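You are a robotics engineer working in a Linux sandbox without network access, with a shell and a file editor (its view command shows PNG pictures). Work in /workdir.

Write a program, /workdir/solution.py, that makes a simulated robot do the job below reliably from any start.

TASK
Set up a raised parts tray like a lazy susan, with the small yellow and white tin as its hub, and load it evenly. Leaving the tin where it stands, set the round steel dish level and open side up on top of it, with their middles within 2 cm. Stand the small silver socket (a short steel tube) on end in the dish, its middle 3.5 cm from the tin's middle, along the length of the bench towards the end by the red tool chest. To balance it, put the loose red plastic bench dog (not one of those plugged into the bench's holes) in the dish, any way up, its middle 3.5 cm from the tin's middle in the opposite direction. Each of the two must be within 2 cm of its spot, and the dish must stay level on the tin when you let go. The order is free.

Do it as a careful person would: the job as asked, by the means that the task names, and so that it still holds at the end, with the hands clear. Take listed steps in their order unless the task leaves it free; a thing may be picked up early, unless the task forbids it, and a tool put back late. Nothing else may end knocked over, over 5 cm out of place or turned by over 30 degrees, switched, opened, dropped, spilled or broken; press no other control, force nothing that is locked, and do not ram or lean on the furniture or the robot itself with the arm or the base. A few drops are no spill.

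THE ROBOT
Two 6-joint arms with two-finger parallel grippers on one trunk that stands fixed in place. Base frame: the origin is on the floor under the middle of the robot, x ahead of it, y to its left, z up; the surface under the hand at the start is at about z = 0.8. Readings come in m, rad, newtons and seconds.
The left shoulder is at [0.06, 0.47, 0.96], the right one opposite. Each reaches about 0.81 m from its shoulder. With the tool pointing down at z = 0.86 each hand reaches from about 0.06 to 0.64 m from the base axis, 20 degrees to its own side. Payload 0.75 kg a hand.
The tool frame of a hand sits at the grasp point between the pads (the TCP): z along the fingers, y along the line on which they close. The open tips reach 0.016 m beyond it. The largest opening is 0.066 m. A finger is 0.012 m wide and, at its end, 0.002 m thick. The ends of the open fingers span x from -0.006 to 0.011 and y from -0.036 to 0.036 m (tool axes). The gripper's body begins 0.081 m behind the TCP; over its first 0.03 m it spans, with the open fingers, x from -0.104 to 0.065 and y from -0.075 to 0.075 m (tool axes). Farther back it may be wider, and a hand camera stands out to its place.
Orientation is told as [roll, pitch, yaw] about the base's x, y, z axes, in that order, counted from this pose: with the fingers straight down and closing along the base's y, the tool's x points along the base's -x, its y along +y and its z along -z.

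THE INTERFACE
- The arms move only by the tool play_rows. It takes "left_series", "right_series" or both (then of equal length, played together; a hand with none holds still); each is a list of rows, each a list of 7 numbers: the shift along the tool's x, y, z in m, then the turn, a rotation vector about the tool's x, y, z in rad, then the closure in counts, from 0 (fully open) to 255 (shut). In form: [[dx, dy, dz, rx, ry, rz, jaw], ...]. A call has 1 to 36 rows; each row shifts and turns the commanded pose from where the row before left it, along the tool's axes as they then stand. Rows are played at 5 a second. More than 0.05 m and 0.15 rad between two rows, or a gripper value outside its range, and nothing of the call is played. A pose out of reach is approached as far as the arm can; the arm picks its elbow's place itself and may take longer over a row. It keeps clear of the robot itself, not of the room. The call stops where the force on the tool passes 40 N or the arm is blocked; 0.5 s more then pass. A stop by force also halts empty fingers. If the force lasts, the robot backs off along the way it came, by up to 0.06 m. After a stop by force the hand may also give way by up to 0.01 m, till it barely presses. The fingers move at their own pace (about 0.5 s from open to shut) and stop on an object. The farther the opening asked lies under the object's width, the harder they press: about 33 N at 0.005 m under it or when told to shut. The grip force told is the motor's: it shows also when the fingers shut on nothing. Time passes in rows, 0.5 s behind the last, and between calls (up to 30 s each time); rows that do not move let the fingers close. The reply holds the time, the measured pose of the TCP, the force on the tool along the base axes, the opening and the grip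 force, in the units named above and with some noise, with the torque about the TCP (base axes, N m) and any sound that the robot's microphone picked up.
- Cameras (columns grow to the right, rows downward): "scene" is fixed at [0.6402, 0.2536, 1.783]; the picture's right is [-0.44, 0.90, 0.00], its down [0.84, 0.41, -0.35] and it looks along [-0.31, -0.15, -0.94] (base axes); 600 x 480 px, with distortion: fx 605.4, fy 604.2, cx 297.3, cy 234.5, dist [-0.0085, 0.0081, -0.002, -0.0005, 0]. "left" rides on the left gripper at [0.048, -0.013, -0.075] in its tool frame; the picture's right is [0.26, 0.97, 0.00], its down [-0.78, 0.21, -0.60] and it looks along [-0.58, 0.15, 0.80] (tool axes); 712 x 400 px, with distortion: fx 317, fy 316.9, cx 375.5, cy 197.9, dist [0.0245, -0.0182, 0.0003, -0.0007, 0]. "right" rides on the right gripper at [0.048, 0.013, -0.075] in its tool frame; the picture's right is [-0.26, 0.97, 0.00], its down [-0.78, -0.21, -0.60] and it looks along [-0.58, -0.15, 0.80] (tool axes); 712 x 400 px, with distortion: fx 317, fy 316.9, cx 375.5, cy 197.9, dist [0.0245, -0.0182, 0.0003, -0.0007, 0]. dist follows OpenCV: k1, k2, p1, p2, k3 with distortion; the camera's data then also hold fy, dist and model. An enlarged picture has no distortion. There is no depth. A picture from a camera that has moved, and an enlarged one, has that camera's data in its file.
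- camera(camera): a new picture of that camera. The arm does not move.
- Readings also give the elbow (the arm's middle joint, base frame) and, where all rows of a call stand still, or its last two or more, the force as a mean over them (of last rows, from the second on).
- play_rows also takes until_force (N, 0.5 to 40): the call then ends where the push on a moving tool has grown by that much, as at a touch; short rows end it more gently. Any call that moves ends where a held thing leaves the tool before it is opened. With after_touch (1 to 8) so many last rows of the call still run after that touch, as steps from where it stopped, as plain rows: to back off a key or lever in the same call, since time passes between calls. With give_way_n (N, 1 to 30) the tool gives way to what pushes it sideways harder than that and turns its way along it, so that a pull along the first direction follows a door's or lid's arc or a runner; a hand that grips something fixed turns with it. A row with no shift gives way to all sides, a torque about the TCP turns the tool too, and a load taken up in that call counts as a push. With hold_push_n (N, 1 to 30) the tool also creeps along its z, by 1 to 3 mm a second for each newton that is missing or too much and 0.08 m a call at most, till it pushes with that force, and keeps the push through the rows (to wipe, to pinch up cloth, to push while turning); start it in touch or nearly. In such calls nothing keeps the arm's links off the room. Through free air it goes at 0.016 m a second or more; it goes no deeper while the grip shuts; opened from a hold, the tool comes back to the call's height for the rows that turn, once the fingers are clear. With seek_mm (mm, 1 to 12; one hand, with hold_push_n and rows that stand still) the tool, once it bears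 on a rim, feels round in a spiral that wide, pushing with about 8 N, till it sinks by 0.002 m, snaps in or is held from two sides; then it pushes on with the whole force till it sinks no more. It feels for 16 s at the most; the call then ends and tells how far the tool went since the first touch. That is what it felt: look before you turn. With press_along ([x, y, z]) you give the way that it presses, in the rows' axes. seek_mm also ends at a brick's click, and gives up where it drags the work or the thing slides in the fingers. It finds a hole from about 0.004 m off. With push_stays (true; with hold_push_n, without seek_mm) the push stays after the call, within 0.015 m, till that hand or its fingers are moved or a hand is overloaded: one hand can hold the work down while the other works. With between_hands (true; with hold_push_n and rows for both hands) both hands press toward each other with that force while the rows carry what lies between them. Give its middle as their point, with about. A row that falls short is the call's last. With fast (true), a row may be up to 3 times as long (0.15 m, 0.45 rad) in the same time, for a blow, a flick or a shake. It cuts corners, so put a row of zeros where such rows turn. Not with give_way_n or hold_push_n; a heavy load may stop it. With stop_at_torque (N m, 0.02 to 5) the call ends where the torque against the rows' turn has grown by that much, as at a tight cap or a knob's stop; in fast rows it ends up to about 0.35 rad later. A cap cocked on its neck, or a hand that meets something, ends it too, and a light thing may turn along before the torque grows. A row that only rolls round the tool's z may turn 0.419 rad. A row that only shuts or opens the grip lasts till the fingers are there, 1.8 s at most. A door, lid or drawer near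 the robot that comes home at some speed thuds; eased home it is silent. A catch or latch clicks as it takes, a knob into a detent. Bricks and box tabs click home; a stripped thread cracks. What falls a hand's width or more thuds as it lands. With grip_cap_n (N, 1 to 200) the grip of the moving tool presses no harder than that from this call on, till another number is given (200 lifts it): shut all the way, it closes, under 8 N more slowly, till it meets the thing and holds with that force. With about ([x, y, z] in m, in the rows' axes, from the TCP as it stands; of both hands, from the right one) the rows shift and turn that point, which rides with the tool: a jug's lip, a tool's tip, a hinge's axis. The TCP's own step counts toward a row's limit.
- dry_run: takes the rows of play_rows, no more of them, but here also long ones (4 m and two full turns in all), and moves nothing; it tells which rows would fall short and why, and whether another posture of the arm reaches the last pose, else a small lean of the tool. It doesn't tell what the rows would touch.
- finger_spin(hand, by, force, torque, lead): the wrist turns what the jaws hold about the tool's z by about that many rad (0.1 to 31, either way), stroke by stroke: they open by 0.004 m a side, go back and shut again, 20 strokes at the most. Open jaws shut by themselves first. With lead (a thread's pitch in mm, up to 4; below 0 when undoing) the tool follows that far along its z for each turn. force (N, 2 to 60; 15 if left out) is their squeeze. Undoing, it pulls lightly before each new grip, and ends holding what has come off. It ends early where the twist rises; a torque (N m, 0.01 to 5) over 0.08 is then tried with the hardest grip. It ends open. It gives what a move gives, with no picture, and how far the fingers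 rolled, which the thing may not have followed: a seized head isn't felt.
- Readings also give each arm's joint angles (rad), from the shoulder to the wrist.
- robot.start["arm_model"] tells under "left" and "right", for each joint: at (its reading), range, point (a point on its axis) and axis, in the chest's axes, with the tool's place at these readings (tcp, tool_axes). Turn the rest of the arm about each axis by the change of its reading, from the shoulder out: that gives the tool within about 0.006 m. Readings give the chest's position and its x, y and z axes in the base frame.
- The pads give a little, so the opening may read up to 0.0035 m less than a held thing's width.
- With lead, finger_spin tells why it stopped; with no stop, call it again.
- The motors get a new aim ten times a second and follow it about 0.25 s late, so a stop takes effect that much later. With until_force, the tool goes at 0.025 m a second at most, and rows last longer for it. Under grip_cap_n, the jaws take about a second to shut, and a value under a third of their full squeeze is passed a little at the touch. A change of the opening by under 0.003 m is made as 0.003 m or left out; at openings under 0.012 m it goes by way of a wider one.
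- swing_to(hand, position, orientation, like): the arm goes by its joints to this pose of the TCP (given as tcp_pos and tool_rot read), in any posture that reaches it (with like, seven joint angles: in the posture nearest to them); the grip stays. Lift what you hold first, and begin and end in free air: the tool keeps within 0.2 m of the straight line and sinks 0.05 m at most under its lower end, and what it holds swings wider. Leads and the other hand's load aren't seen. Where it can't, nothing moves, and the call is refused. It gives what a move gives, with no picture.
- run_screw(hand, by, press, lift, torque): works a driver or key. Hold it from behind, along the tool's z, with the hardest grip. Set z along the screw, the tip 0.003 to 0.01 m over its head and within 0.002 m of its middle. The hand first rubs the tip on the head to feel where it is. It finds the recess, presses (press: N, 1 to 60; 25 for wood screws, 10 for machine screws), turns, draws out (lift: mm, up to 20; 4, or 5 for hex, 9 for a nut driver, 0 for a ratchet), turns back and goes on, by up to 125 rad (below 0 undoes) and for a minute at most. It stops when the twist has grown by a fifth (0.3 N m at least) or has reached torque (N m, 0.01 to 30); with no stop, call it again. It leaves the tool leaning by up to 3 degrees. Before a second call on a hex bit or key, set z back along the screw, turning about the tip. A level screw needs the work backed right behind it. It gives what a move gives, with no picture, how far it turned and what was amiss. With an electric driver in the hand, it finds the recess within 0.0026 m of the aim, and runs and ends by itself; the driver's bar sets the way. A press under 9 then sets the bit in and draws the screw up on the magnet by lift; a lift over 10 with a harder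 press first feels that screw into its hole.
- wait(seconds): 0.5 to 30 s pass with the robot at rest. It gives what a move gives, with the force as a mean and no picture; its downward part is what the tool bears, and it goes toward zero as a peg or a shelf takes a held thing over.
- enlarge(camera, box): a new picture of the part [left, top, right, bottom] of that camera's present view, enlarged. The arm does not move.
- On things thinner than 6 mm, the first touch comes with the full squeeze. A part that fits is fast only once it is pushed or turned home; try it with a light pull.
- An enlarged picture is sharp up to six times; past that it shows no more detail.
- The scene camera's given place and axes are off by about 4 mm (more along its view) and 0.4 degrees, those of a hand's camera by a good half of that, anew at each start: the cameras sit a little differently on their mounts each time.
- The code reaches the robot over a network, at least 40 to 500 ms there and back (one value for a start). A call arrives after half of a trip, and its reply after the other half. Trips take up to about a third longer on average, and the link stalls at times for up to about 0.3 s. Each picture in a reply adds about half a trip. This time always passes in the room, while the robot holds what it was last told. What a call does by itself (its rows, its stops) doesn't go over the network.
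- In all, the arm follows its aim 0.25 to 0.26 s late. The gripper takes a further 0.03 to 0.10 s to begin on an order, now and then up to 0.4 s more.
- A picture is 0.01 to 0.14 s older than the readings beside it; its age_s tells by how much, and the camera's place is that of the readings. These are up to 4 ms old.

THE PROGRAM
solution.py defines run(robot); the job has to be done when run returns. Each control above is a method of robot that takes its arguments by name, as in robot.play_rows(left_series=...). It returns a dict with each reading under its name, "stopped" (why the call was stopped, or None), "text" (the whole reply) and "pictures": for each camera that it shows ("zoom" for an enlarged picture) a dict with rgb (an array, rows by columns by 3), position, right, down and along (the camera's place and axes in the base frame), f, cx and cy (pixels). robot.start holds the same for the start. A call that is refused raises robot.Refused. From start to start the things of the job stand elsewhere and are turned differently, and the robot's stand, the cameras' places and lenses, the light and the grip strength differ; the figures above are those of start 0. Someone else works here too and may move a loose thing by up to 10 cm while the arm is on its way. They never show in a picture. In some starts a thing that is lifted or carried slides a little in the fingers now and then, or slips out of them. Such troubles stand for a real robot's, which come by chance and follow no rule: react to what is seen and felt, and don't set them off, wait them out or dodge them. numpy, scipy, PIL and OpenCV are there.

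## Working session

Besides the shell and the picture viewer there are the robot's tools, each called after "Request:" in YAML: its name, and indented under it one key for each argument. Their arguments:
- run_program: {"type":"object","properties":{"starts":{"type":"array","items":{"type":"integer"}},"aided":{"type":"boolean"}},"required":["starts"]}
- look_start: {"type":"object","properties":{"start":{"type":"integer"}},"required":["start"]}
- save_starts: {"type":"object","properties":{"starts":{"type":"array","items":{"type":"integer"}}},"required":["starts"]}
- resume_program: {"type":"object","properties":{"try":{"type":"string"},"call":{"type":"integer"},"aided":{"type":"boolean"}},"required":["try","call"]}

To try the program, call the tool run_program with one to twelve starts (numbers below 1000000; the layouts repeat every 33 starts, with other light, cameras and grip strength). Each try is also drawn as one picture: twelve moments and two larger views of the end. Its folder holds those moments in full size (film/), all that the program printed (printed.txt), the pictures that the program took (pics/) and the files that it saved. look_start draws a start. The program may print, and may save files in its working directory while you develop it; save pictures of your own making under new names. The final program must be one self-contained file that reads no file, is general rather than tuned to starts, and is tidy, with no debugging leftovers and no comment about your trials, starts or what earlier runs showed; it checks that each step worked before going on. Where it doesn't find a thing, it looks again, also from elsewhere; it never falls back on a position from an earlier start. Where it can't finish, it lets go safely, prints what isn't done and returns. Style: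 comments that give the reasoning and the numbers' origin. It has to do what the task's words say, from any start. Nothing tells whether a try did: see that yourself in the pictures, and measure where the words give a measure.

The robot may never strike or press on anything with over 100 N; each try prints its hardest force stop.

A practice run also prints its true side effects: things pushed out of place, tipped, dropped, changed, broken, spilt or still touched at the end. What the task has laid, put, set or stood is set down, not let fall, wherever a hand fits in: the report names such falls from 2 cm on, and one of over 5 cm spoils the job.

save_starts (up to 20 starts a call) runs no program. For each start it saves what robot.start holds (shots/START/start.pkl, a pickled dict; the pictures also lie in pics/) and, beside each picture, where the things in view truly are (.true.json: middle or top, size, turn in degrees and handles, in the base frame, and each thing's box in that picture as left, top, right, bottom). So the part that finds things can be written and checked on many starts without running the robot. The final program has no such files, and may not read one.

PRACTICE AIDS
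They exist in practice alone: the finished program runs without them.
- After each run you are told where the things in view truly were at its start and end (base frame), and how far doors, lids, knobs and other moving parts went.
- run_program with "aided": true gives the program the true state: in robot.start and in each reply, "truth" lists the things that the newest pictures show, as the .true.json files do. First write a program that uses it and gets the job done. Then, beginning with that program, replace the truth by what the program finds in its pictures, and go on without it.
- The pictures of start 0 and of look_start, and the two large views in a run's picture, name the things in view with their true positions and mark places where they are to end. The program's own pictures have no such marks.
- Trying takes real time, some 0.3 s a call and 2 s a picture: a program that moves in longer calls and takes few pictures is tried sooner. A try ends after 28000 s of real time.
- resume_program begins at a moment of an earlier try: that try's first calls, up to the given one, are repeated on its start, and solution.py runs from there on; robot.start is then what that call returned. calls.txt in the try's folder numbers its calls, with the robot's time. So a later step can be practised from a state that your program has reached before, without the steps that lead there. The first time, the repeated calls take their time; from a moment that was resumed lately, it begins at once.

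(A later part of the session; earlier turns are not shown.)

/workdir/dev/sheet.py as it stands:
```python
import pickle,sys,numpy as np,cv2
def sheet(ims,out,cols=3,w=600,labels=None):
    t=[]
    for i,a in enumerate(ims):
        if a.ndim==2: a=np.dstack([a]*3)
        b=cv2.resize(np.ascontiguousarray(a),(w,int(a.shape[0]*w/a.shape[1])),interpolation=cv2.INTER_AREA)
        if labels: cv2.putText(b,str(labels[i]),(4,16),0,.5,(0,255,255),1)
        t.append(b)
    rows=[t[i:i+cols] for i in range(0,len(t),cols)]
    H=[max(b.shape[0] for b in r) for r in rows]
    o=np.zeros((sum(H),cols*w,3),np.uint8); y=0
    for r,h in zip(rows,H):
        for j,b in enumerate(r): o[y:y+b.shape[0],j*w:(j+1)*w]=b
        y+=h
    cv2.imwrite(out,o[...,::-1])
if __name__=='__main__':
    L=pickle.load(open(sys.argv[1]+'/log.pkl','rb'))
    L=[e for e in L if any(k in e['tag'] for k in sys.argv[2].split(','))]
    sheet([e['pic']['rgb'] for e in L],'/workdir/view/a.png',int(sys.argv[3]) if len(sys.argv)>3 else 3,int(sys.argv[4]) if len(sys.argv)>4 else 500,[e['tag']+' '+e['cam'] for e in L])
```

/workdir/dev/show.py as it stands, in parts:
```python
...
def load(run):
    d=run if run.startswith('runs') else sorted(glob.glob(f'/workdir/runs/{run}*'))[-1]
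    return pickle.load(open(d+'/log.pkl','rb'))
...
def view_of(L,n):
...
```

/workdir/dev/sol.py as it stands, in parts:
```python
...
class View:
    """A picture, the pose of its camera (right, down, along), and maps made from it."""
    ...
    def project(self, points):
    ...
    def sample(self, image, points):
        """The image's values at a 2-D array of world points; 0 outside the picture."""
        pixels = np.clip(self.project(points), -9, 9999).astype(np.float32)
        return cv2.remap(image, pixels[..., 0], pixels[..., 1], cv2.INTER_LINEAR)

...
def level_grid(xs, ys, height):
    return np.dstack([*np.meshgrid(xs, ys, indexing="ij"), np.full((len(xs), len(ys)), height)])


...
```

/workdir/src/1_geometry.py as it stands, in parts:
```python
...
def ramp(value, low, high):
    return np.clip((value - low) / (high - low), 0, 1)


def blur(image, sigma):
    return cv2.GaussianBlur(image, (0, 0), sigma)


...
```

```bash
cd /workdir && cat > dev/t_light.py <<'E'
import sys; sys.path.insert(0,'/workdir/dev')
from show import *
import json,os
N=dict(dish='steel parts dish',tin='small wax polish tin',socket='thirteen millimetre socket',dog='bench dog')
ims=[];lab=[]
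for i in sorted(map(int,os.listdir('shots'))):
    s=pickle.load(open(f'shots/{i}/start.pkl','rb')); v=View(s['pictures']['scene'])
    T={t['name']:t for t in json.load(open(f'shots/{i}/pics/000_scene.true.json'))['things']}
    g=level_grid(np.arange(.25,.6,.0025),np.arange(-.42,.46,.0025),.82)
    ims.append(np.uint8(v.sample(v.rgb,g))); lab.append(str(i))
sheet(ims,'/workdir/view/a.png',6,330,lab)
E
python dev/t_light.py
```

```text
(no output)
```

View /workdir/view/a.png

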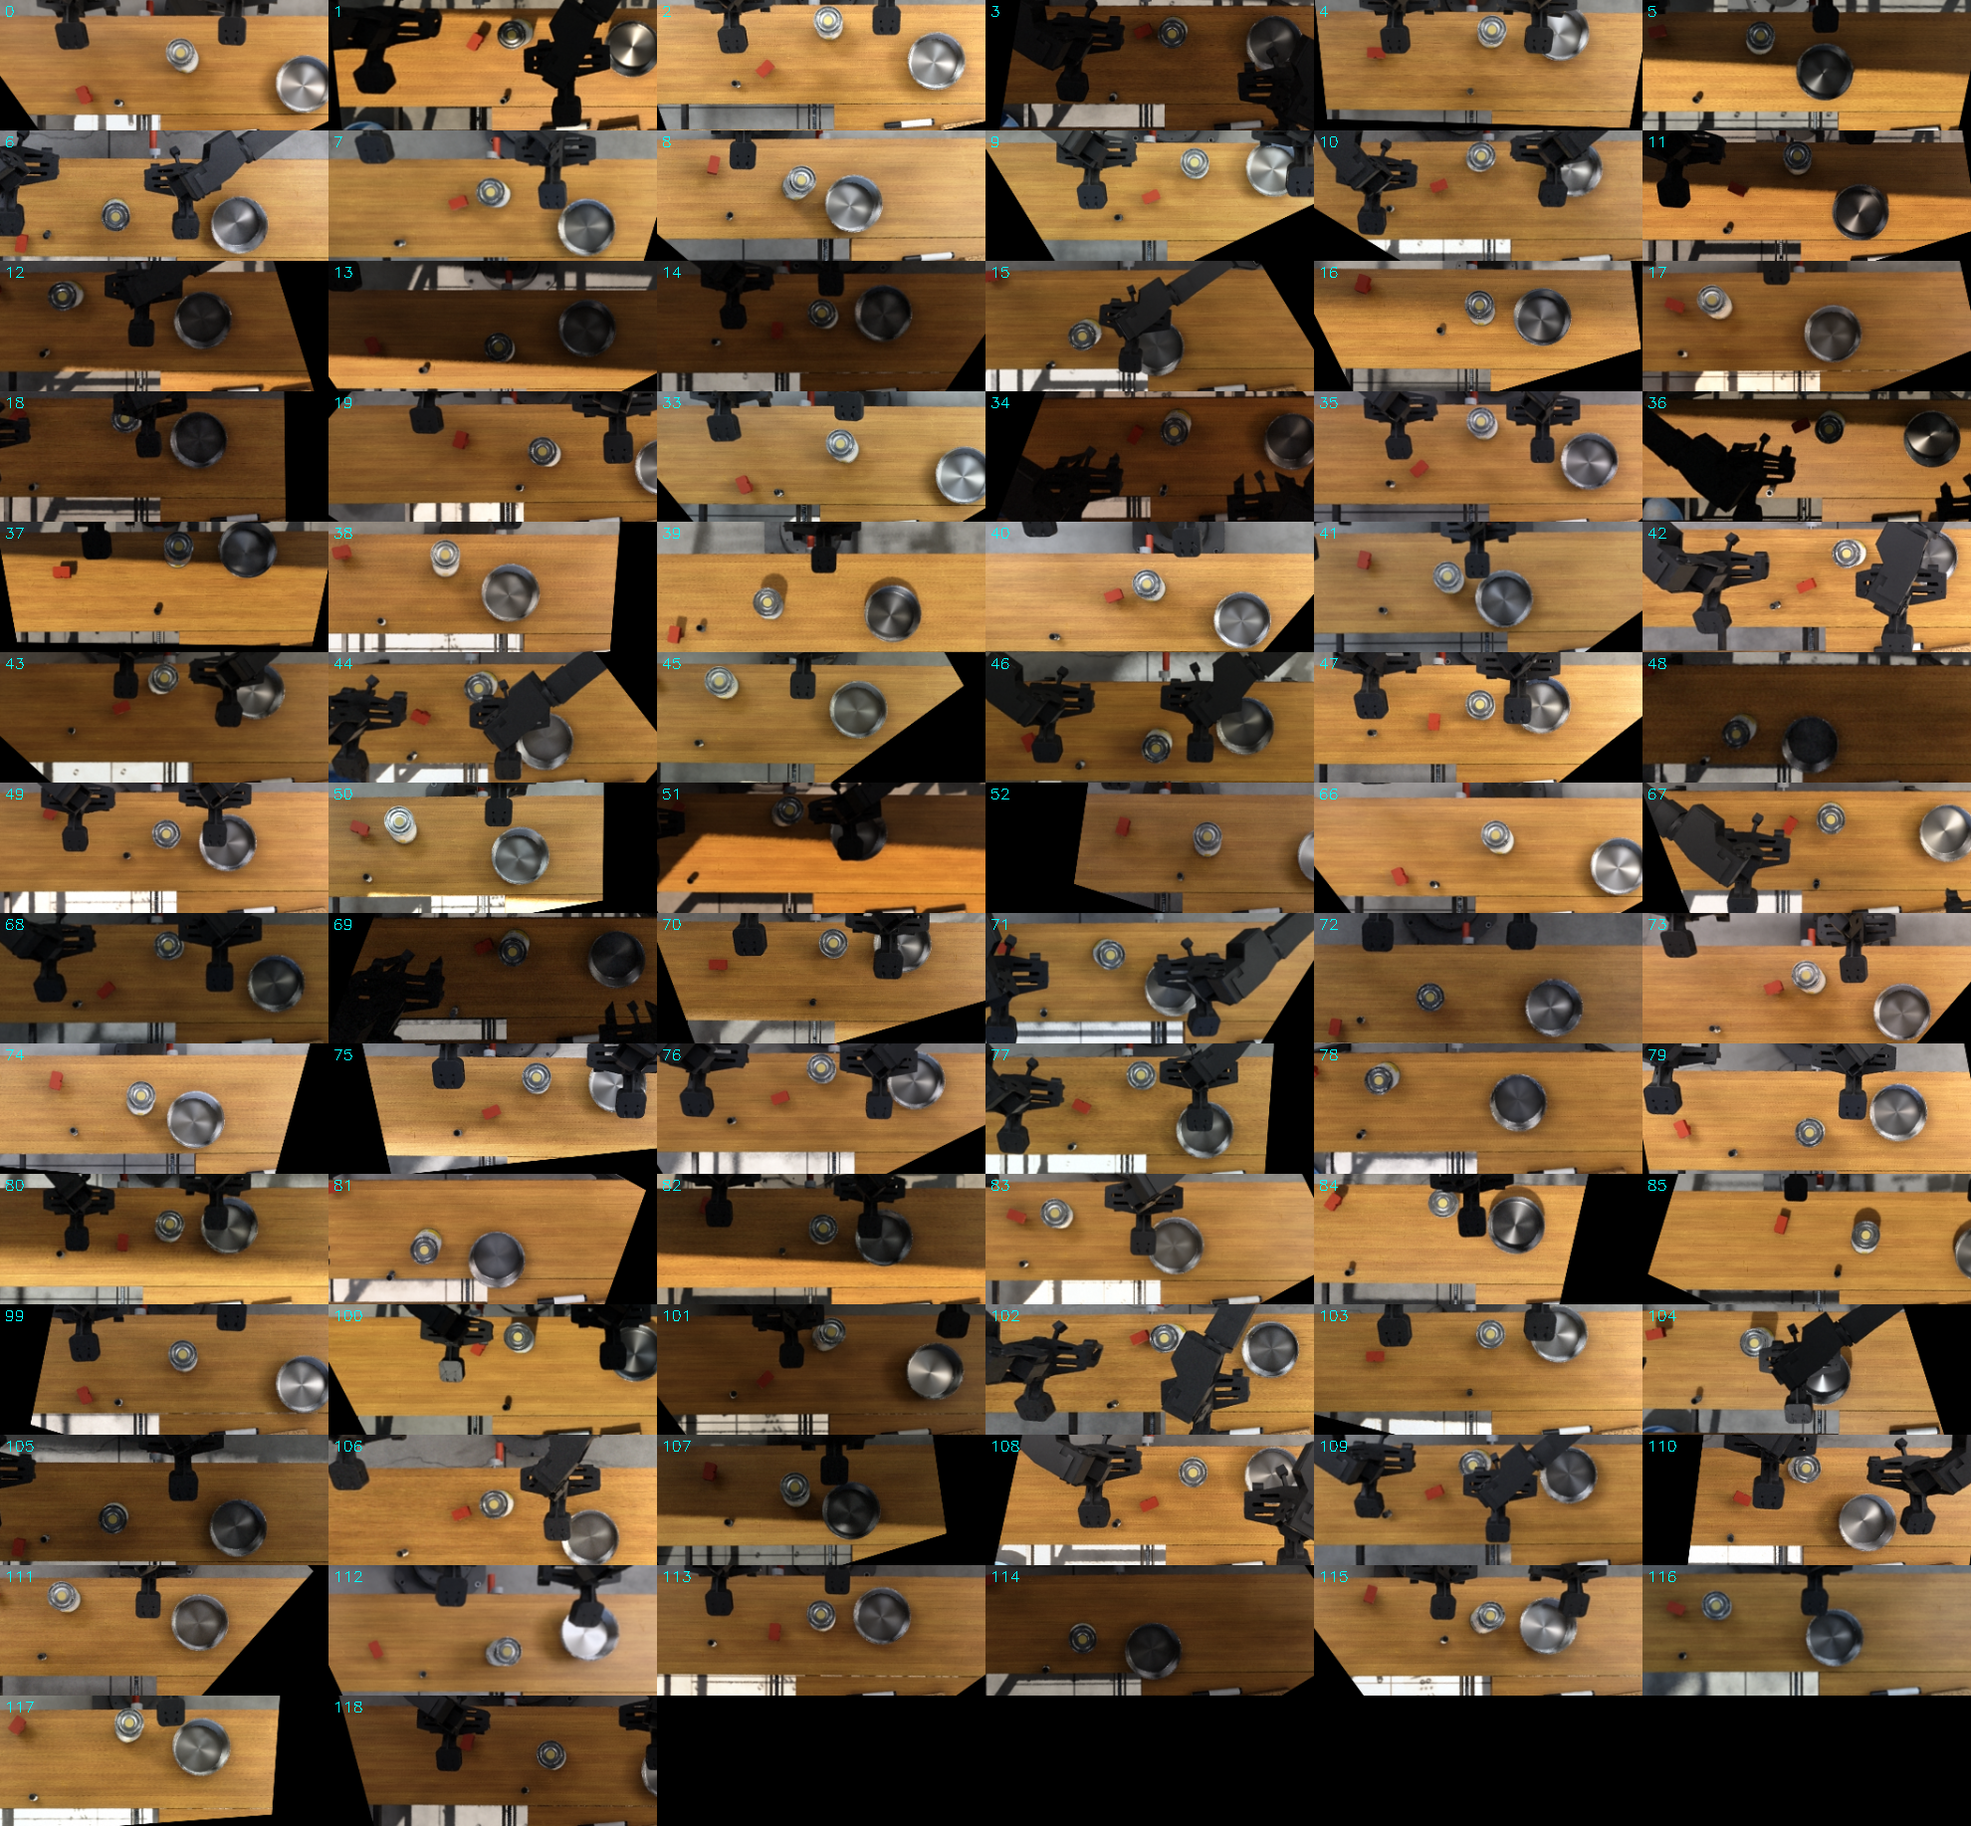

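```bash
cd /workdir && cat > dev/t_col.py <<'E'
import sys; sys.path.insert(0,'/workdir/dev')
from show import *
import json,os
np.set_printoptions(precision=2,suppress=True,linewidth=170)
N=dict(dish='steel parts dish',tin='small wax polish tin',socket='thirteen millimetre socket',dog='bench dog')
rows=[]
for i in sorted(map(int,os.listdir('shots'))):
    s=pickle.load(open(f'shots/{i}/start.pkl','rb')); v=View(s['pictures']['scene'])
    T={t['name']:t for t in json.load(open(f'shots/{i}/pics/000_scene.true.json'))['things']}
    r,g,b=cv2.split(blur(v.rgb,1.0)); W=(r-b)/(r+6); H=(g-b)/(np.maximum(r-b,0)+3)
    grid=level_grid(np.arange(.33,.52,.004),np.arange(-.35,.35,.004),.8); w=v.sample(W,grid); h=v.sample(H,grid); R=v.sample(r,grid); m=(w>.33)&(h>.2)
    row=[i,*np.percentile(R[m],[10,90]),*np.percentile(w[m],[10,50,90]),*np.percentile(h[m],[10,50,90])]
    def at(name,z,score):
        if N[name] not in T: return [np.nan]*2
        c=T[N[name]]['centre']; G=level_grid(c[0]+np.arange(-.02,.02,.001),c[1]+np.arange(-.02,.02,.001),z)
        k=np.unravel_index(v.sample(blur(score,2),G).argmax(),G.shape[:2]); return [v.sample(W,G)[k],v.sample(H,G)[k]]
    row+=at('dog',.841,(r-g)/(r+g+12))+at('tin',.869,(g-b)/(r+6)*ramp(H,.6,.75))
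    rows.append(row)
rows=np.array(rows); print('start R10 R90 | wood warmth | wood hue | dog w h | sticker w h')
for c,sg in((7,1),(4,1),(10,-1),(9,1),(11,1),(12,1)):
    print('by col',c); print(rows[np.argsort(np.nan_to_num(sg*rows[:,c],nan=9))[:5]])
E
python dev/t_col.py
```

```text
start R10 R90 | wood warmth | wood hue | dog w h | sticker w h
by col 7
[[34.   53.68 87.42  0.72  0.75  0.77  0.37  0.4   0.42  0.84  0.1   0.62  0.64]
 [13.   43.18 59.44  0.65  0.68  0.71  0.4   0.42  0.44  0.75  0.09  0.57  0.69]
 [14.   46.29 73.47  0.68  0.71  0.73  0.4   0.42  0.45  0.81  0.09  0.59  0.69]
 [ 3.   58.26 86.33  0.66  0.71  0.72  0.41  0.43  0.46  0.8   0.12  0.55  0.72]
 [69.   46.37 65.91  0.66  0.7   0.72  0.4   0.43  0.47  0.79  0.05  0.56  0.74]]
by col 4
[[ 41.   132.44 180.41   0.5    0.53   0.56   0.5    0.53   0.56   0.7    0.13   0.33   0.82]
 [ 40.   172.85 222.88   0.49   0.54   0.62   0.5    0.52   0.55   0.68   0.14   0.38   0.78]
 [ 74.   165.86 212.87   0.49   0.54   0.58   0.49   0.51   0.54   0.68   0.12   0.37   0.77]
 [ 33.   149.43 190.2    0.51   0.55   0.6    0.54   0.56   0.59   0.69   0.15   0.35   0.87]
 [  8.   147.81 209.52   0.48   0.55   0.6    0.51   0.53   0.56   0.66   0.14   0.37   0.81]]
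by col 10
[[100.   179.87 197.55   0.64   0.66   0.68   0.55   0.57   0.59   0.78   0.2    0.47   0.81]
 [  1.    89.11 221.64   0.58   0.64   0.68   0.47   0.51   0.53   0.74   0.19   0.55   0.77]
 [  9.   171.33 205.92   0.55   0.58   0.6    0.56   0.58   0.61   0.7    0.18   0.33   0.92]
 [ 37.   146.56 201.78   0.66   0.68   0.7    0.5    0.53   0.55   0.79   0.18   0.49   0.76]
 [ 47.   173.4  231.26   0.54   0.63   0.65   0.5    0.52   0.55   0.76   0.17   0.42   0.8 ]]
by col 9
[[ 45.   127.6  172.43   0.56   0.61   0.65   0.55   0.57   0.59   0.66   0.16   0.4    0.84]
 [  8.   147.81 209.52   0.48   0.55   0.6    0.51   0.53   0.56   0.66   0.14   0.37   0.81]
 [ 50.   132.93 182.65   0.51   0.57   0.62   0.54   0.56   0.58   0.67   0.15   0.35   0.86]
 [ 40.   172.85 222.88   0.49   0.54   0.62   0.5    0.52   0.55   0.68   0.14   0.38   0.78]
 [ 74.   165.86 212.87   0.49   0.54   0.58   0.49   0.51   0.54   0.68   0.12   0.37   0.77]]
by col 11
[[  9.   171.33 205.92   0.55   0.58   0.6    0.56   0.58   0.61   0.7    0.18   0.33   0.92]
 [116.    93.2  144.2    0.47   0.57   0.61   0.53   0.56   0.59   0.69   0.11   0.33   0.93]
 [ 41.   132.44 180.41   0.5    0.53   0.56   0.5    0.53   0.56   0.7    0.13   0.33   0.82]
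 [ 33.   149.43 190.2    0.51   0.55   0.6    0.54   0.56   0.59   0.69   0.15   0.35   0.87]
 [ 50.   132.93 182.65   0.51   0.57   0.62   0.54   0.56   0.58   0.67   0.15   0.35   0.86]]
by col 12
[[ 34.    53.68  87.42   0.72   0.75   0.77   0.37   0.4    0.42   0.84   0.1    0.62   0.64]
 [ 51.    43.67 222.07   0.65   0.73   0.76   0.4    0.48   0.5    0.75   0.09   0.55   0.67]
 [ 14.    46.29  73.47   0.68   0.71   0.73   0.4    0.42   0.45   0.81   0.09   0.59   0.69]
 [ 73.   160.88 210.09   0.54   0.59   0.65   0.44   0.47   0.5    0.7    0.14   0.43   0.69]
 [ 17.   105.36 151.3    0.62   0.68   0.71   0.45   0.49   0.51   0.75   0.12   0.48   0.69]]
```

```bash
cd /workdir && python - <<'E'
import sys; sys.path.insert(0,'/workdir/dev')
from show import *
ims=[];lab=[]
def crop(L,n,p,R,t=''):
    v,e,k=view_of(L,n); c=v.project(np.array(p)); Z=400/(2*R); M=np.array([[Z,0,-(c[0]-R)*Z],[0,Z,-(c[1]-R)*Z]])
    ims.append(cv2.warpAffine(np.uint8(255*(v.rgb/255)**.8),M,(400,400),flags=cv2.INTER_CUBIC)); lab.append(f'{n} {t}')
L=load('012_start6')
for n,R in((63,80),(75,45),(76,50),(77,60)): crop(L,n,[.5137,-.269,.809],R)
crop(L,85,[.4696,-.0753,.9],80); crop(L,12,[.53,-.297,.814],80); crop(L,48,[.53,-.297,.814],45); crop(L,50,[.53,-.297,.814],60)
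L=load('012_start10')
for e in L:
    if e['kind']=='pic' and 32<=e['n']<=57 and len(ims)<12:
        v,_,k=view_of(L,e['n']); p=v.project(np.array([.283,-.053,.808]))
        if 20<p[0]<v.width-20 and 20<p[1]<v.height-20 and (k or len(ims)<9): crop(L,e['n'],[.283,-.053,.808],90,str(k and k['located']))
sheet(ims,'/workdir/view/a.png',4,400,lab)
E
sed -n '/100.7 c71/,/229.8 c129/p' runs/012_start10/trace.txt | grep -E "rest socket" | cut -c1-130
```

```text
[107.7 c76 p34]   rest socket fit 0.40 at [ 392.2 -186.9  809. ] foot 800.0 lean 90.0 | true d [ 110.2 -129.9    1. ] foot 795 til
[107.7 c84 p42]   rest socket fit 0.33 at [338.6 -33.2 895. ] foot 886.0 lean 90.0 | true d [56.6 23.8 87. ] foot 795 tilt 90
[107.7 c85 p43]   rest socket fit 0.36 at [381.   27.3 895. ] foot 886.0 lean 90.0 | true d [99.  84.3 87. ] foot 795 tilt 90
[107.7 c86 p44]   rest socket fit 0.29 at [341.4  86.5 900. ] foot 886.0 lean 0.0 | true d [ 59.4 143.5  92. ] foot 795 tilt 90
[107.7 c87 p45]   rest socket fit 0.34 at [377.  47. 895.] foot 886.0 lean 90.0 | true d [ 95. 104.  87.] foot 795 tilt 90
[107.7 c88 p46]   rest socket fit 0.56 at [284.3 -52.3 809. ] foot 800.0 lean 90.0 | true d [2.3 4.7 1. ] foot 795 tilt 90
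[107.7 c89 p47]   rest socket fit 0.29 at [332.1  36.1 895. ] foot 886.0 lean 90.0 | true d [50.1 93.1 87. ] foot 795 tilt 90
[107.7 c90 p48]   rest socket fit 0.33 at [339.9 -20.7 895. ] foot 886.0 lean 90.0 | true d [57.9 36.3 87. ] foot 795 tilt 90
[107.7 c91 p49]   rest socket fit 0.28 at [308.3 -22.  895. ] foot 886.0 lean 90.0 | true d [26.3 35.  87. ] foot 795 tilt 90
[107.7 c92 p50]   rest socket fit 0.31 at [378.5  44.  895. ] foot 886.0 lean 90.0 | true d [ 96.5 101.   87. ] foot 795 tilt 90
[179.2 c112 p54]   rest socket fit 0.66 at [ 385.  -640.2  809. ] foot 800.0 lean 90.0 | true d [ 103.  -583.2    1. ] foot 795 ti
[199.9 c119 p55]   rest socket fit 0.40 at [ 383.7 -684.1  809. ] foot 800.0 lean 90.0 | true d [ 101.7 -627.1    1. ] foot 795 ti
[199.9 c119 p55]   rest socket fit 0.49 at [ 397.6 -632.2  809. ] foot 800.0 lean 90.0 | true d [ 115.6 -575.2    1. ] foot 795 ti
[199.9 c119 p55]   rest socket fit 0.34 at [674.   50.6 809. ] foot 800.0 lean 90.0 | true d [392.  107.6   1. ] foot 795 tilt 90
[199.9 c119 p55]   rest socket fit 0.58 at [286.8 -57.6 809. ] foot 800.0 lean 90.0 | true d [ 4.8 -0.6  1. ] foot 795 tilt 90
[199.9 c119 p55]   rest socket fit 0.61 at [349.2  81.4 895. ] foot 886.0 lean 90.0 | true d [ 67.2 138.4  87. ] foot 795 tilt 90
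[213.7 c124 p56]   rest socket fit 0.43 at [350.1  82.  895. ] foot 886.0 lean 90.0 | true d [ 68.1 139.   87. ] foot 795 tilt 90
[213.7 c124 p56]   rest socket fit 0.50 at [691.9 358.9 809. ] foot 800.0 lean 90.0 | true d [409.9 415.9   1. ] foot 795 tilt 90
[213.7 c124 p56]   rest socket fit 0.85 at [594.6 363.3 809. ] foot 800.0 lean 90.0 | true d [312.6 420.3   1. ] foot 795 tilt 90
[229.8 c129 p57]   rest socket fit 0.62 at [595.2 361.4 809. ] foot 800.0 lean 90.0 | true d [313.2 418.4   1. ] foot 795 tilt 90
```

View /workdir/view/a.png

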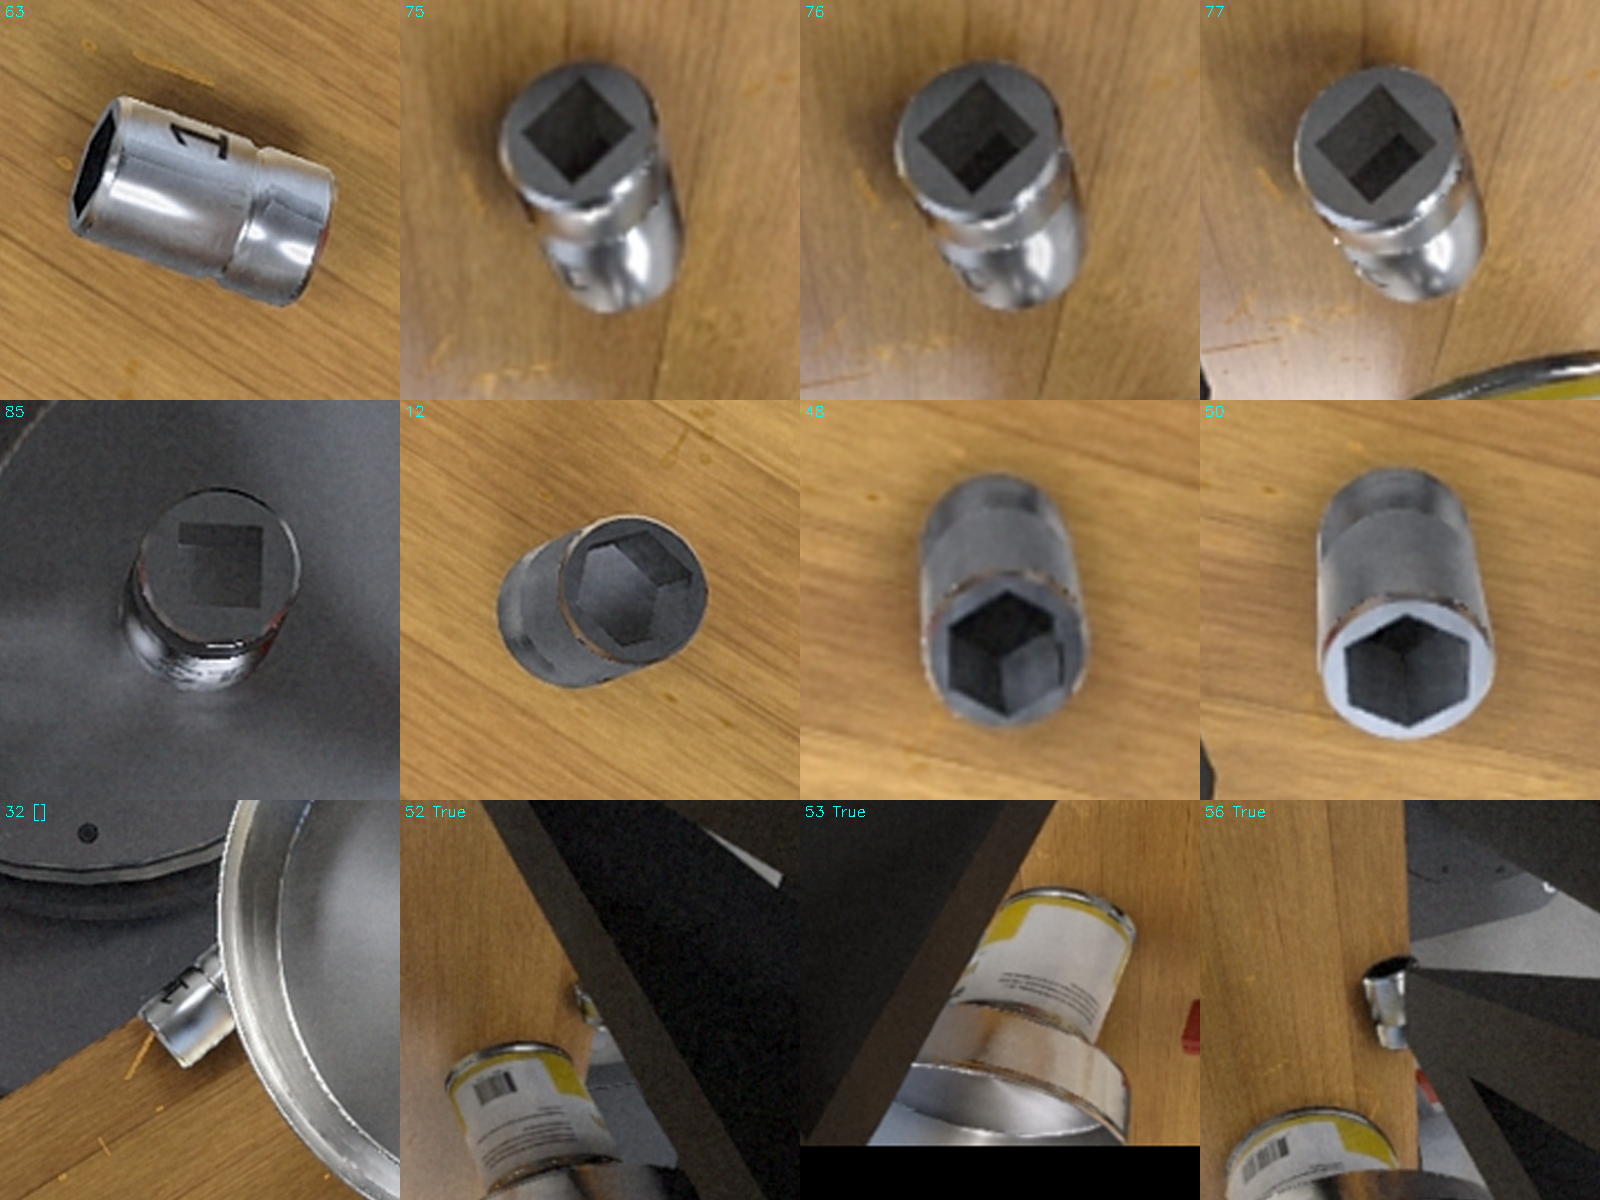

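```bash
cd /workdir && ls . src dev && wc -l src/* && cat src/1_geometry.py
```

```text
.:
dev
pics
runs
shots
solution.py
src
start0
view

dev:
__pycache__
base.py
brief.sh
build.py
crop.py
fric.py
harness.py
idn.py
idn2.py
kin.py
mkset.py
reg0.py
reg1.py
scenario.py
set.pkl
sheet.py
show.py
sol.py
t_all.py
t_coarse.py
t_col.py
t_dog.py
t_edge.py
t_false.py
t_hold.py
t_indish.py
t_light.py
t_mask.py
t_plan.py
t_prof.py
t_reg.py
t_sock.py
t_tin.py
tips.py

src:
1_geometry.py
2_vision.py
3_arm.py
4_plan.py
5_job.py
  271 src/1_geometry.py
  398 src/2_vision.py
  196 src/3_arm.py
  178 src/4_plan.py
  381 src/5_job.py
 1424 total
"""Set the steel dish on the tin, then load it with the bench dog and the socket.

The program works in rounds: survey the bench, pick the next thing that is not
at its spot, plan a grasp and a set-down that are in reach and clear of
everything else, and carry them out. Every round begins with a new survey, so a
thing that was moved, has slipped or stands badly is simply dealt with again.

The arms' readings are off by several degrees and millimetres. The wood of the
bench top corrects them: the scene camera maps its grain, and each picture of a
hand camera is matched to that map. All places below are in the map's frame,
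which is the base frame as the scene camera gives it. Units are m and rad.
"""
import copy
import functools
from dataclasses import dataclass, field, replace

import cv2
import numpy as np
from scipy.optimize import approx_fprime, least_squares
from scipy.spatial.transform import Rotation

BENCH = 0.80                         # height of the bench top
UP = np.array([0.0, 0.0, 1.0])
FINGERS_DOWN = np.diag([-1.0, 1.0, -1.0])    # the tool's axes at roll = pitch = yaw = 0

# The task's measures.
SPOT_RADIUS = 0.035
TOLERANCE = 0.02

# Sizes of the things, measured in close-up pictures.
TIN_RADIUS, TIN_HEIGHT = 0.037, 0.072
STICKER_RADIUS, STICKER_HEIGHT = 0.011, 0.069     # the yellow dot on the tin's lid
LABEL_HEIGHT = 0.0075                             # where its label begins, with a yellow band
DISH_RADIUS, DISH_HEIGHT = 0.075, 0.042
FLOOR_RADIUS, FLOOR_HEIGHT = 0.063, 0.014         # the dish's floor lies on a thick foot
BEAD, SHEET = 0.0018, 0.002                       # the radius of its rolled rim; its wall's thickness
WALL_SLOPE = np.arctan2(DISH_RADIUS - BEAD - FLOOR_RADIUS, DISH_HEIGHT - FLOOR_HEIGHT)
SOCKET_RADIUS, SOCKET_HEIGHT, BORE_RADIUS = 0.009, 0.028, 0.0069
HEAD = np.array([0.044, 0.027, 0.016])            # the dog is this block on a round peg
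PEG_RADIUS, DOG_HEIGHT = 0.0095, 0.041
HEAD_MIDDLE = UP * (DOG_HEIGHT - HEAD[2]) / 2

# The gripper, from the robot's description.
WIDEST = 0.066
PINCH = np.array([0.003, 0, 0.011])  # the fingers toe in, so they hold here, 5 mm behind their tips
PLAY = 0.024                         # the fingers open this much wider than the thing
WRIST = 0.2                          # from the wrist's middle to the TCP (arm model)


class Setback(Exception):
    """A step did not work out; the next round starts again from a survey."""


def turn(vector):
    """Rotation matrices of rotation vectors."""
    return Rotation.from_rotvec(vector).as_matrix()


def turn_vector(matrix):
    return Rotation.from_matrix(matrix).as_rotvec()


def unit(vector):
    return vector / (np.linalg.norm(vector, axis=-1, keepdims=True) + 1e-12)


def apart(a, b):
    """Horizontal distance."""
    return np.linalg.norm((np.asarray(a) - b)[..., :2], axis=-1)


def ramp(value, low, high):
    return np.clip((value - low) / (high - low), 0, 1)


def blur(image, sigma):
    return cv2.GaussianBlur(image, (0, 0), sigma)


def attitude(yaw, tilt=0.0, roll=0.0):
    """Tool axes: fingers down, tilted forward about the closing line, rolled sideways, yawed."""
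    return turn(yaw * UP) @ turn([roll, 0, 0]) @ turn([0, -tilt, 0]) @ FINGERS_DOWN


@dataclass
class Pose:
    """A place, and three axes as the columns of a matrix."""
    place: np.ndarray
    axes: np.ndarray = field(default_factory=lambda: np.eye(3))

    def to_world(self, points):
        return self.place + np.asarray(points) @ self.axes.T

    def to_local(self, points):
        return (np.asarray(points) - self.place) @ self.axes

    def carry(self, local):
        """Where a pose given in this frame lies in the world."""
        return replace(local, place=self.to_world(local.place), axes=self.axes @ local.axes)

    def relative(self, pose):
        """A world pose as seen from this frame."""
        return replace(pose, place=self.to_local(pose.place), axes=self.axes.T @ pose.axes)

    def inverse(self):
        return Pose(-self.place @ self.axes, self.axes.T)

    def shifted(self, shift):
        return replace(self, place=self.place + shift)

    def backed(self, distance):
        return self.shifted(-distance * self.axes[:, 2])

    def angle_to(self, other):
        return np.linalg.norm(turn_vector(self.axes.T @ other.axes))


def stacked(poses):
    return np.array([pose.place for pose in poses]), np.array([pose.axes for pose in poses])


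def placed(points, places, axes):
    """Local points at each of many poses."""
    return places[:, None] + points @ axes.transpose(0, 2, 1)


def ring(radius, height, count=24):
    """A closed circle about the z axis, anticlockwise from above."""
    angle = np.linspace(0, 2 * np.pi, count + 1)
    return np.stack([radius * np.cos(angle), radius * np.sin(angle), np.full(count + 1, height)], -1)


def block(half_x, half_y, low, high):
    return np.array([[x, y, z] for x in (-half_x, half_x) for y in (-half_y, half_y) for z in (low, high)])


def rod(radius, low, high, count=12):
    return np.vstack([ring(radius, low, count), ring(radius, high, count)])


# Each thing as convex parts about its middle, with its own z along its axis.
# The dog's head has rounded corners, hence two blocks that each fall short by 2 mm.
PARTS = {
    "tin": [rod(TIN_RADIUS, -TIN_HEIGHT / 2, TIN_HEIGHT / 2)],
    "dish": [np.vstack([ring(DISH_RADIUS, DISH_HEIGHT / 2), ring(FLOOR_RADIUS, -DISH_HEIGHT / 2)])],
    "socket": [rod(SOCKET_RADIUS, -SOCKET_HEIGHT / 2, SOCKET_HEIGHT / 2)],
    "dog": [np.vstack([block(HEAD[0] / 2 - x, HEAD[1] / 2 - y, DOG_HEIGHT / 2 - HEAD[2], DOG_HEIGHT / 2)
                       for x, y in ((0, 0.002), (0.002, 0))]),
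            rod(PEG_RADIUS, -DOG_HEIGHT / 2, DOG_HEIGHT / 2 - HEAD[2])],
}

# How each thing can rest, as a turn from upright. The dog: on its peg, on its head, on a
# long side, on a short side, or leaning on a short side's edge and the peg's end.
RESTS = {
    "tin": [[0, 0, 0]],
    "dish": [[0, 0, 0]],
    "socket": [[0, 0, 0], [np.pi / 2, 0, 0]],
    "dog": [[0, 0, 0], [np.pi, 0, 0], [np.pi / 2, 0, 0], [0, np.pi / 2, 0],
            [0, np.pi / 2 - np.arctan2(HEAD[0] / 2 - PEG_RADIUS, DOG_HEIGHT - HEAD[2]), 0]],
}

# For each thing: the fit that an unrelated pattern can reach, and the fit of a plain view of the thing.
# In the dish the socket has no wood round it to stand out from, so both are lower there.
FITS = {"dish": (0.4, 0.6), "tin": (0.45, 0.65), "dog": (0.65, 0.8),
        "socket": (0.65, 0.92), "socket in the dish": (0.48, 0.68)}


def rod_distance(points, radius, low, high):
    radial = np.hypot(points[..., 0], points[..., 1]) - radius
    axial = np.abs(points[..., 2] - (low + high) / 2) - (high - low) / 2
    return np.hypot(np.maximum(radial, 0), np.maximum(axial, 0)) + np.minimum(np.maximum(radial, axial), 0)


@dataclass
class Thing(Pose):
    """One of the four things at a pose (of its middle), and how well a picture bore that out."""
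    name: str = ""
    fit: float = 0.0

    @classmethod
    def resting(cls, name, where, support, rest=(0, 0, 0), yaw=0.0):
        return cls(np.array([where[0], where[1], 0.0]), turn(yaw * UP) @ turn(rest), name).set_on(support)

    def set_on(self, support):
        return self.shifted(UP * (support - self.foot))

    @property
    def points(self):
        return self.to_world(np.vstack(PARTS[self.name]))

    @property
    def foot(self):
        return self.points[:, 2].min()

    @property
    def top(self):
        return self.points[:, 2].max()

    @property
    def lean(self):
        """Angle between the thing's axis and the vertical, either way up."""
        return np.arccos(min(1.0, abs(self.axes[2, 2])))

    @property
    def certainty(self):
        """The fit on the scale of FITS, from 0 to 1."""
        low, high = FITS["socket in the dish" if self.name == "socket" and self.foot > BENCH + 0.005 else self.name]
        return (self.fit - low) / (high - low)

    def distance(self, points):
        """From the thing's surface to each point; below zero inside."""
        local = self.to_local(points)
        if self.name == "tin":
            return rod_distance(local, TIN_RADIUS, -TIN_HEIGHT / 2, TIN_HEIGHT / 2)
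        if self.name == "socket":
            return rod_distance(local, SOCKET_RADIUS, -SOCKET_HEIGHT / 2, SOCKET_HEIGHT / 2)
        if self.name == "dog":
            over = np.abs(local - HEAD_MIDDLE) - HEAD / 2
            head = np.linalg.norm(np.maximum(over, 0), axis=-1) + np.minimum(over.max(-1), 0)
            return np.minimum(head, rod_distance(local, PEG_RADIUS, -DOG_HEIGHT / 2, HEAD_MIDDLE[2]))
        # The dish: its foot, and its wall as a thin cone from the floor's edge to the rim.
        floor = FLOOR_HEIGHT - DISH_HEIGHT / 2
        wall = np.array([DISH_RADIUS - BEAD - FLOOR_RADIUS, DISH_HEIGHT - FLOOR_HEIGHT])
        section = np.stack([np.hypot(local[..., 0], local[..., 1]) - FLOOR_RADIUS, local[..., 2] - floor], -1)
        nearest = np.clip(section @ wall / (wall @ wall), 0, 1)[..., None] * wall
        return np.minimum(np.linalg.norm(section - nearest, axis=-1) - 0.001,
                          rod_distance(local, FLOOR_RADIUS, -DISH_HEIGHT / 2, floor))


# A finger's sections, measured in side views: place along the tool's z, half width,
# and how far its inner and outer faces lie beyond half the opening.
FINGER = np.array([[0.016, 0.005, 0.000, 0.002], [0.008, 0.008, 0.000, 0.005], [0.000, 0.010, 0.001, 0.009],
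                   [-0.010, 0.013, 0.002, 0.013], [-0.020, 0.016, 0.002, 0.017], [-0.030, 0.019, 0.003, 0.022],
                   [-0.042, 0.026, 0.004, 0.025], [-0.055, 0.029, 0.005, 0.025]])


def finger_points(opening, side):
    return np.array([[PINCH[0] + x * half, side * (opening / 2 + face), z] for z, half, inner, outer in FINGER
                     for x in (-1, 0, 1) for face in (inner, outer)])


def fingertip_outline(opening, side):
    """A fingertip's silhouette as its own hand's camera sees it (fitted to that camera's pictures)."""
    corners = np.array([[12.2, 15.1, -8.4], [8.2, 0.4, 16.0], [-1.9, 0.3, 16.0], [-10.9, 2.9, -8.4]]) / 1000
    line = np.vstack([np.linspace(a, b, 16, endpoint=False) for a, b in zip(corners, corners[1:])])
    return (line + [0, opening / 2, 0]) * [1, side, 1]


def sheet_points(xs, ys, z):
    return np.array([[x, y, z] for x in xs for y in ys])


# The faces of the hand's body that look towards the fingertips, from the same side views.
BODY = np.vstack([
    sheet_points((-0.02, 0, 0.02), np.linspace(-0.078, 0.078, 11), -0.067),       # finger rail
    sheet_points((-0.038, 0.032), np.linspace(-0.078, 0.078, 7), -0.088),         # its back plate
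    sheet_points((0.04, 0.054, 0.065), (-0.024, -0.008, 0.008, 0.024), -0.072),   # camera
    sheet_points((-0.117, -0.1), (-0.027, 0, 0.027), -0.097),                     # bracket opposite it
    sheet_points((-0.08, -0.06), (-0.027, 0, 0.027), -0.108),
    ring(0.04, -0.14, 8), ring(0.045, -WRIST, 8)])                                # wrist


def hand_points(opening):
    return np.vstack([finger_points(opening, 1), finger_points(opening, -1), BODY])


def finger_hulls(opening, side):
    """Two convex bodies that cover a finger in its own hand's pictures: its blade and its holder."""
    blade = [[PINCH[0] + x * half, inner, z] for z, half, inner, _ in FINGER for x in (-1, 1)] + [[0.0165, 0.031, -0.035]]
    holder = [[x, y, z] for x in (-0.03, 0.022) for y in (0.008, 0.036) for z in (-0.04, -0.06)]
    return [(np.array(part) + [0, opening / 2, 0]) * [1, side, 1] for part in (blade, holder)]
```

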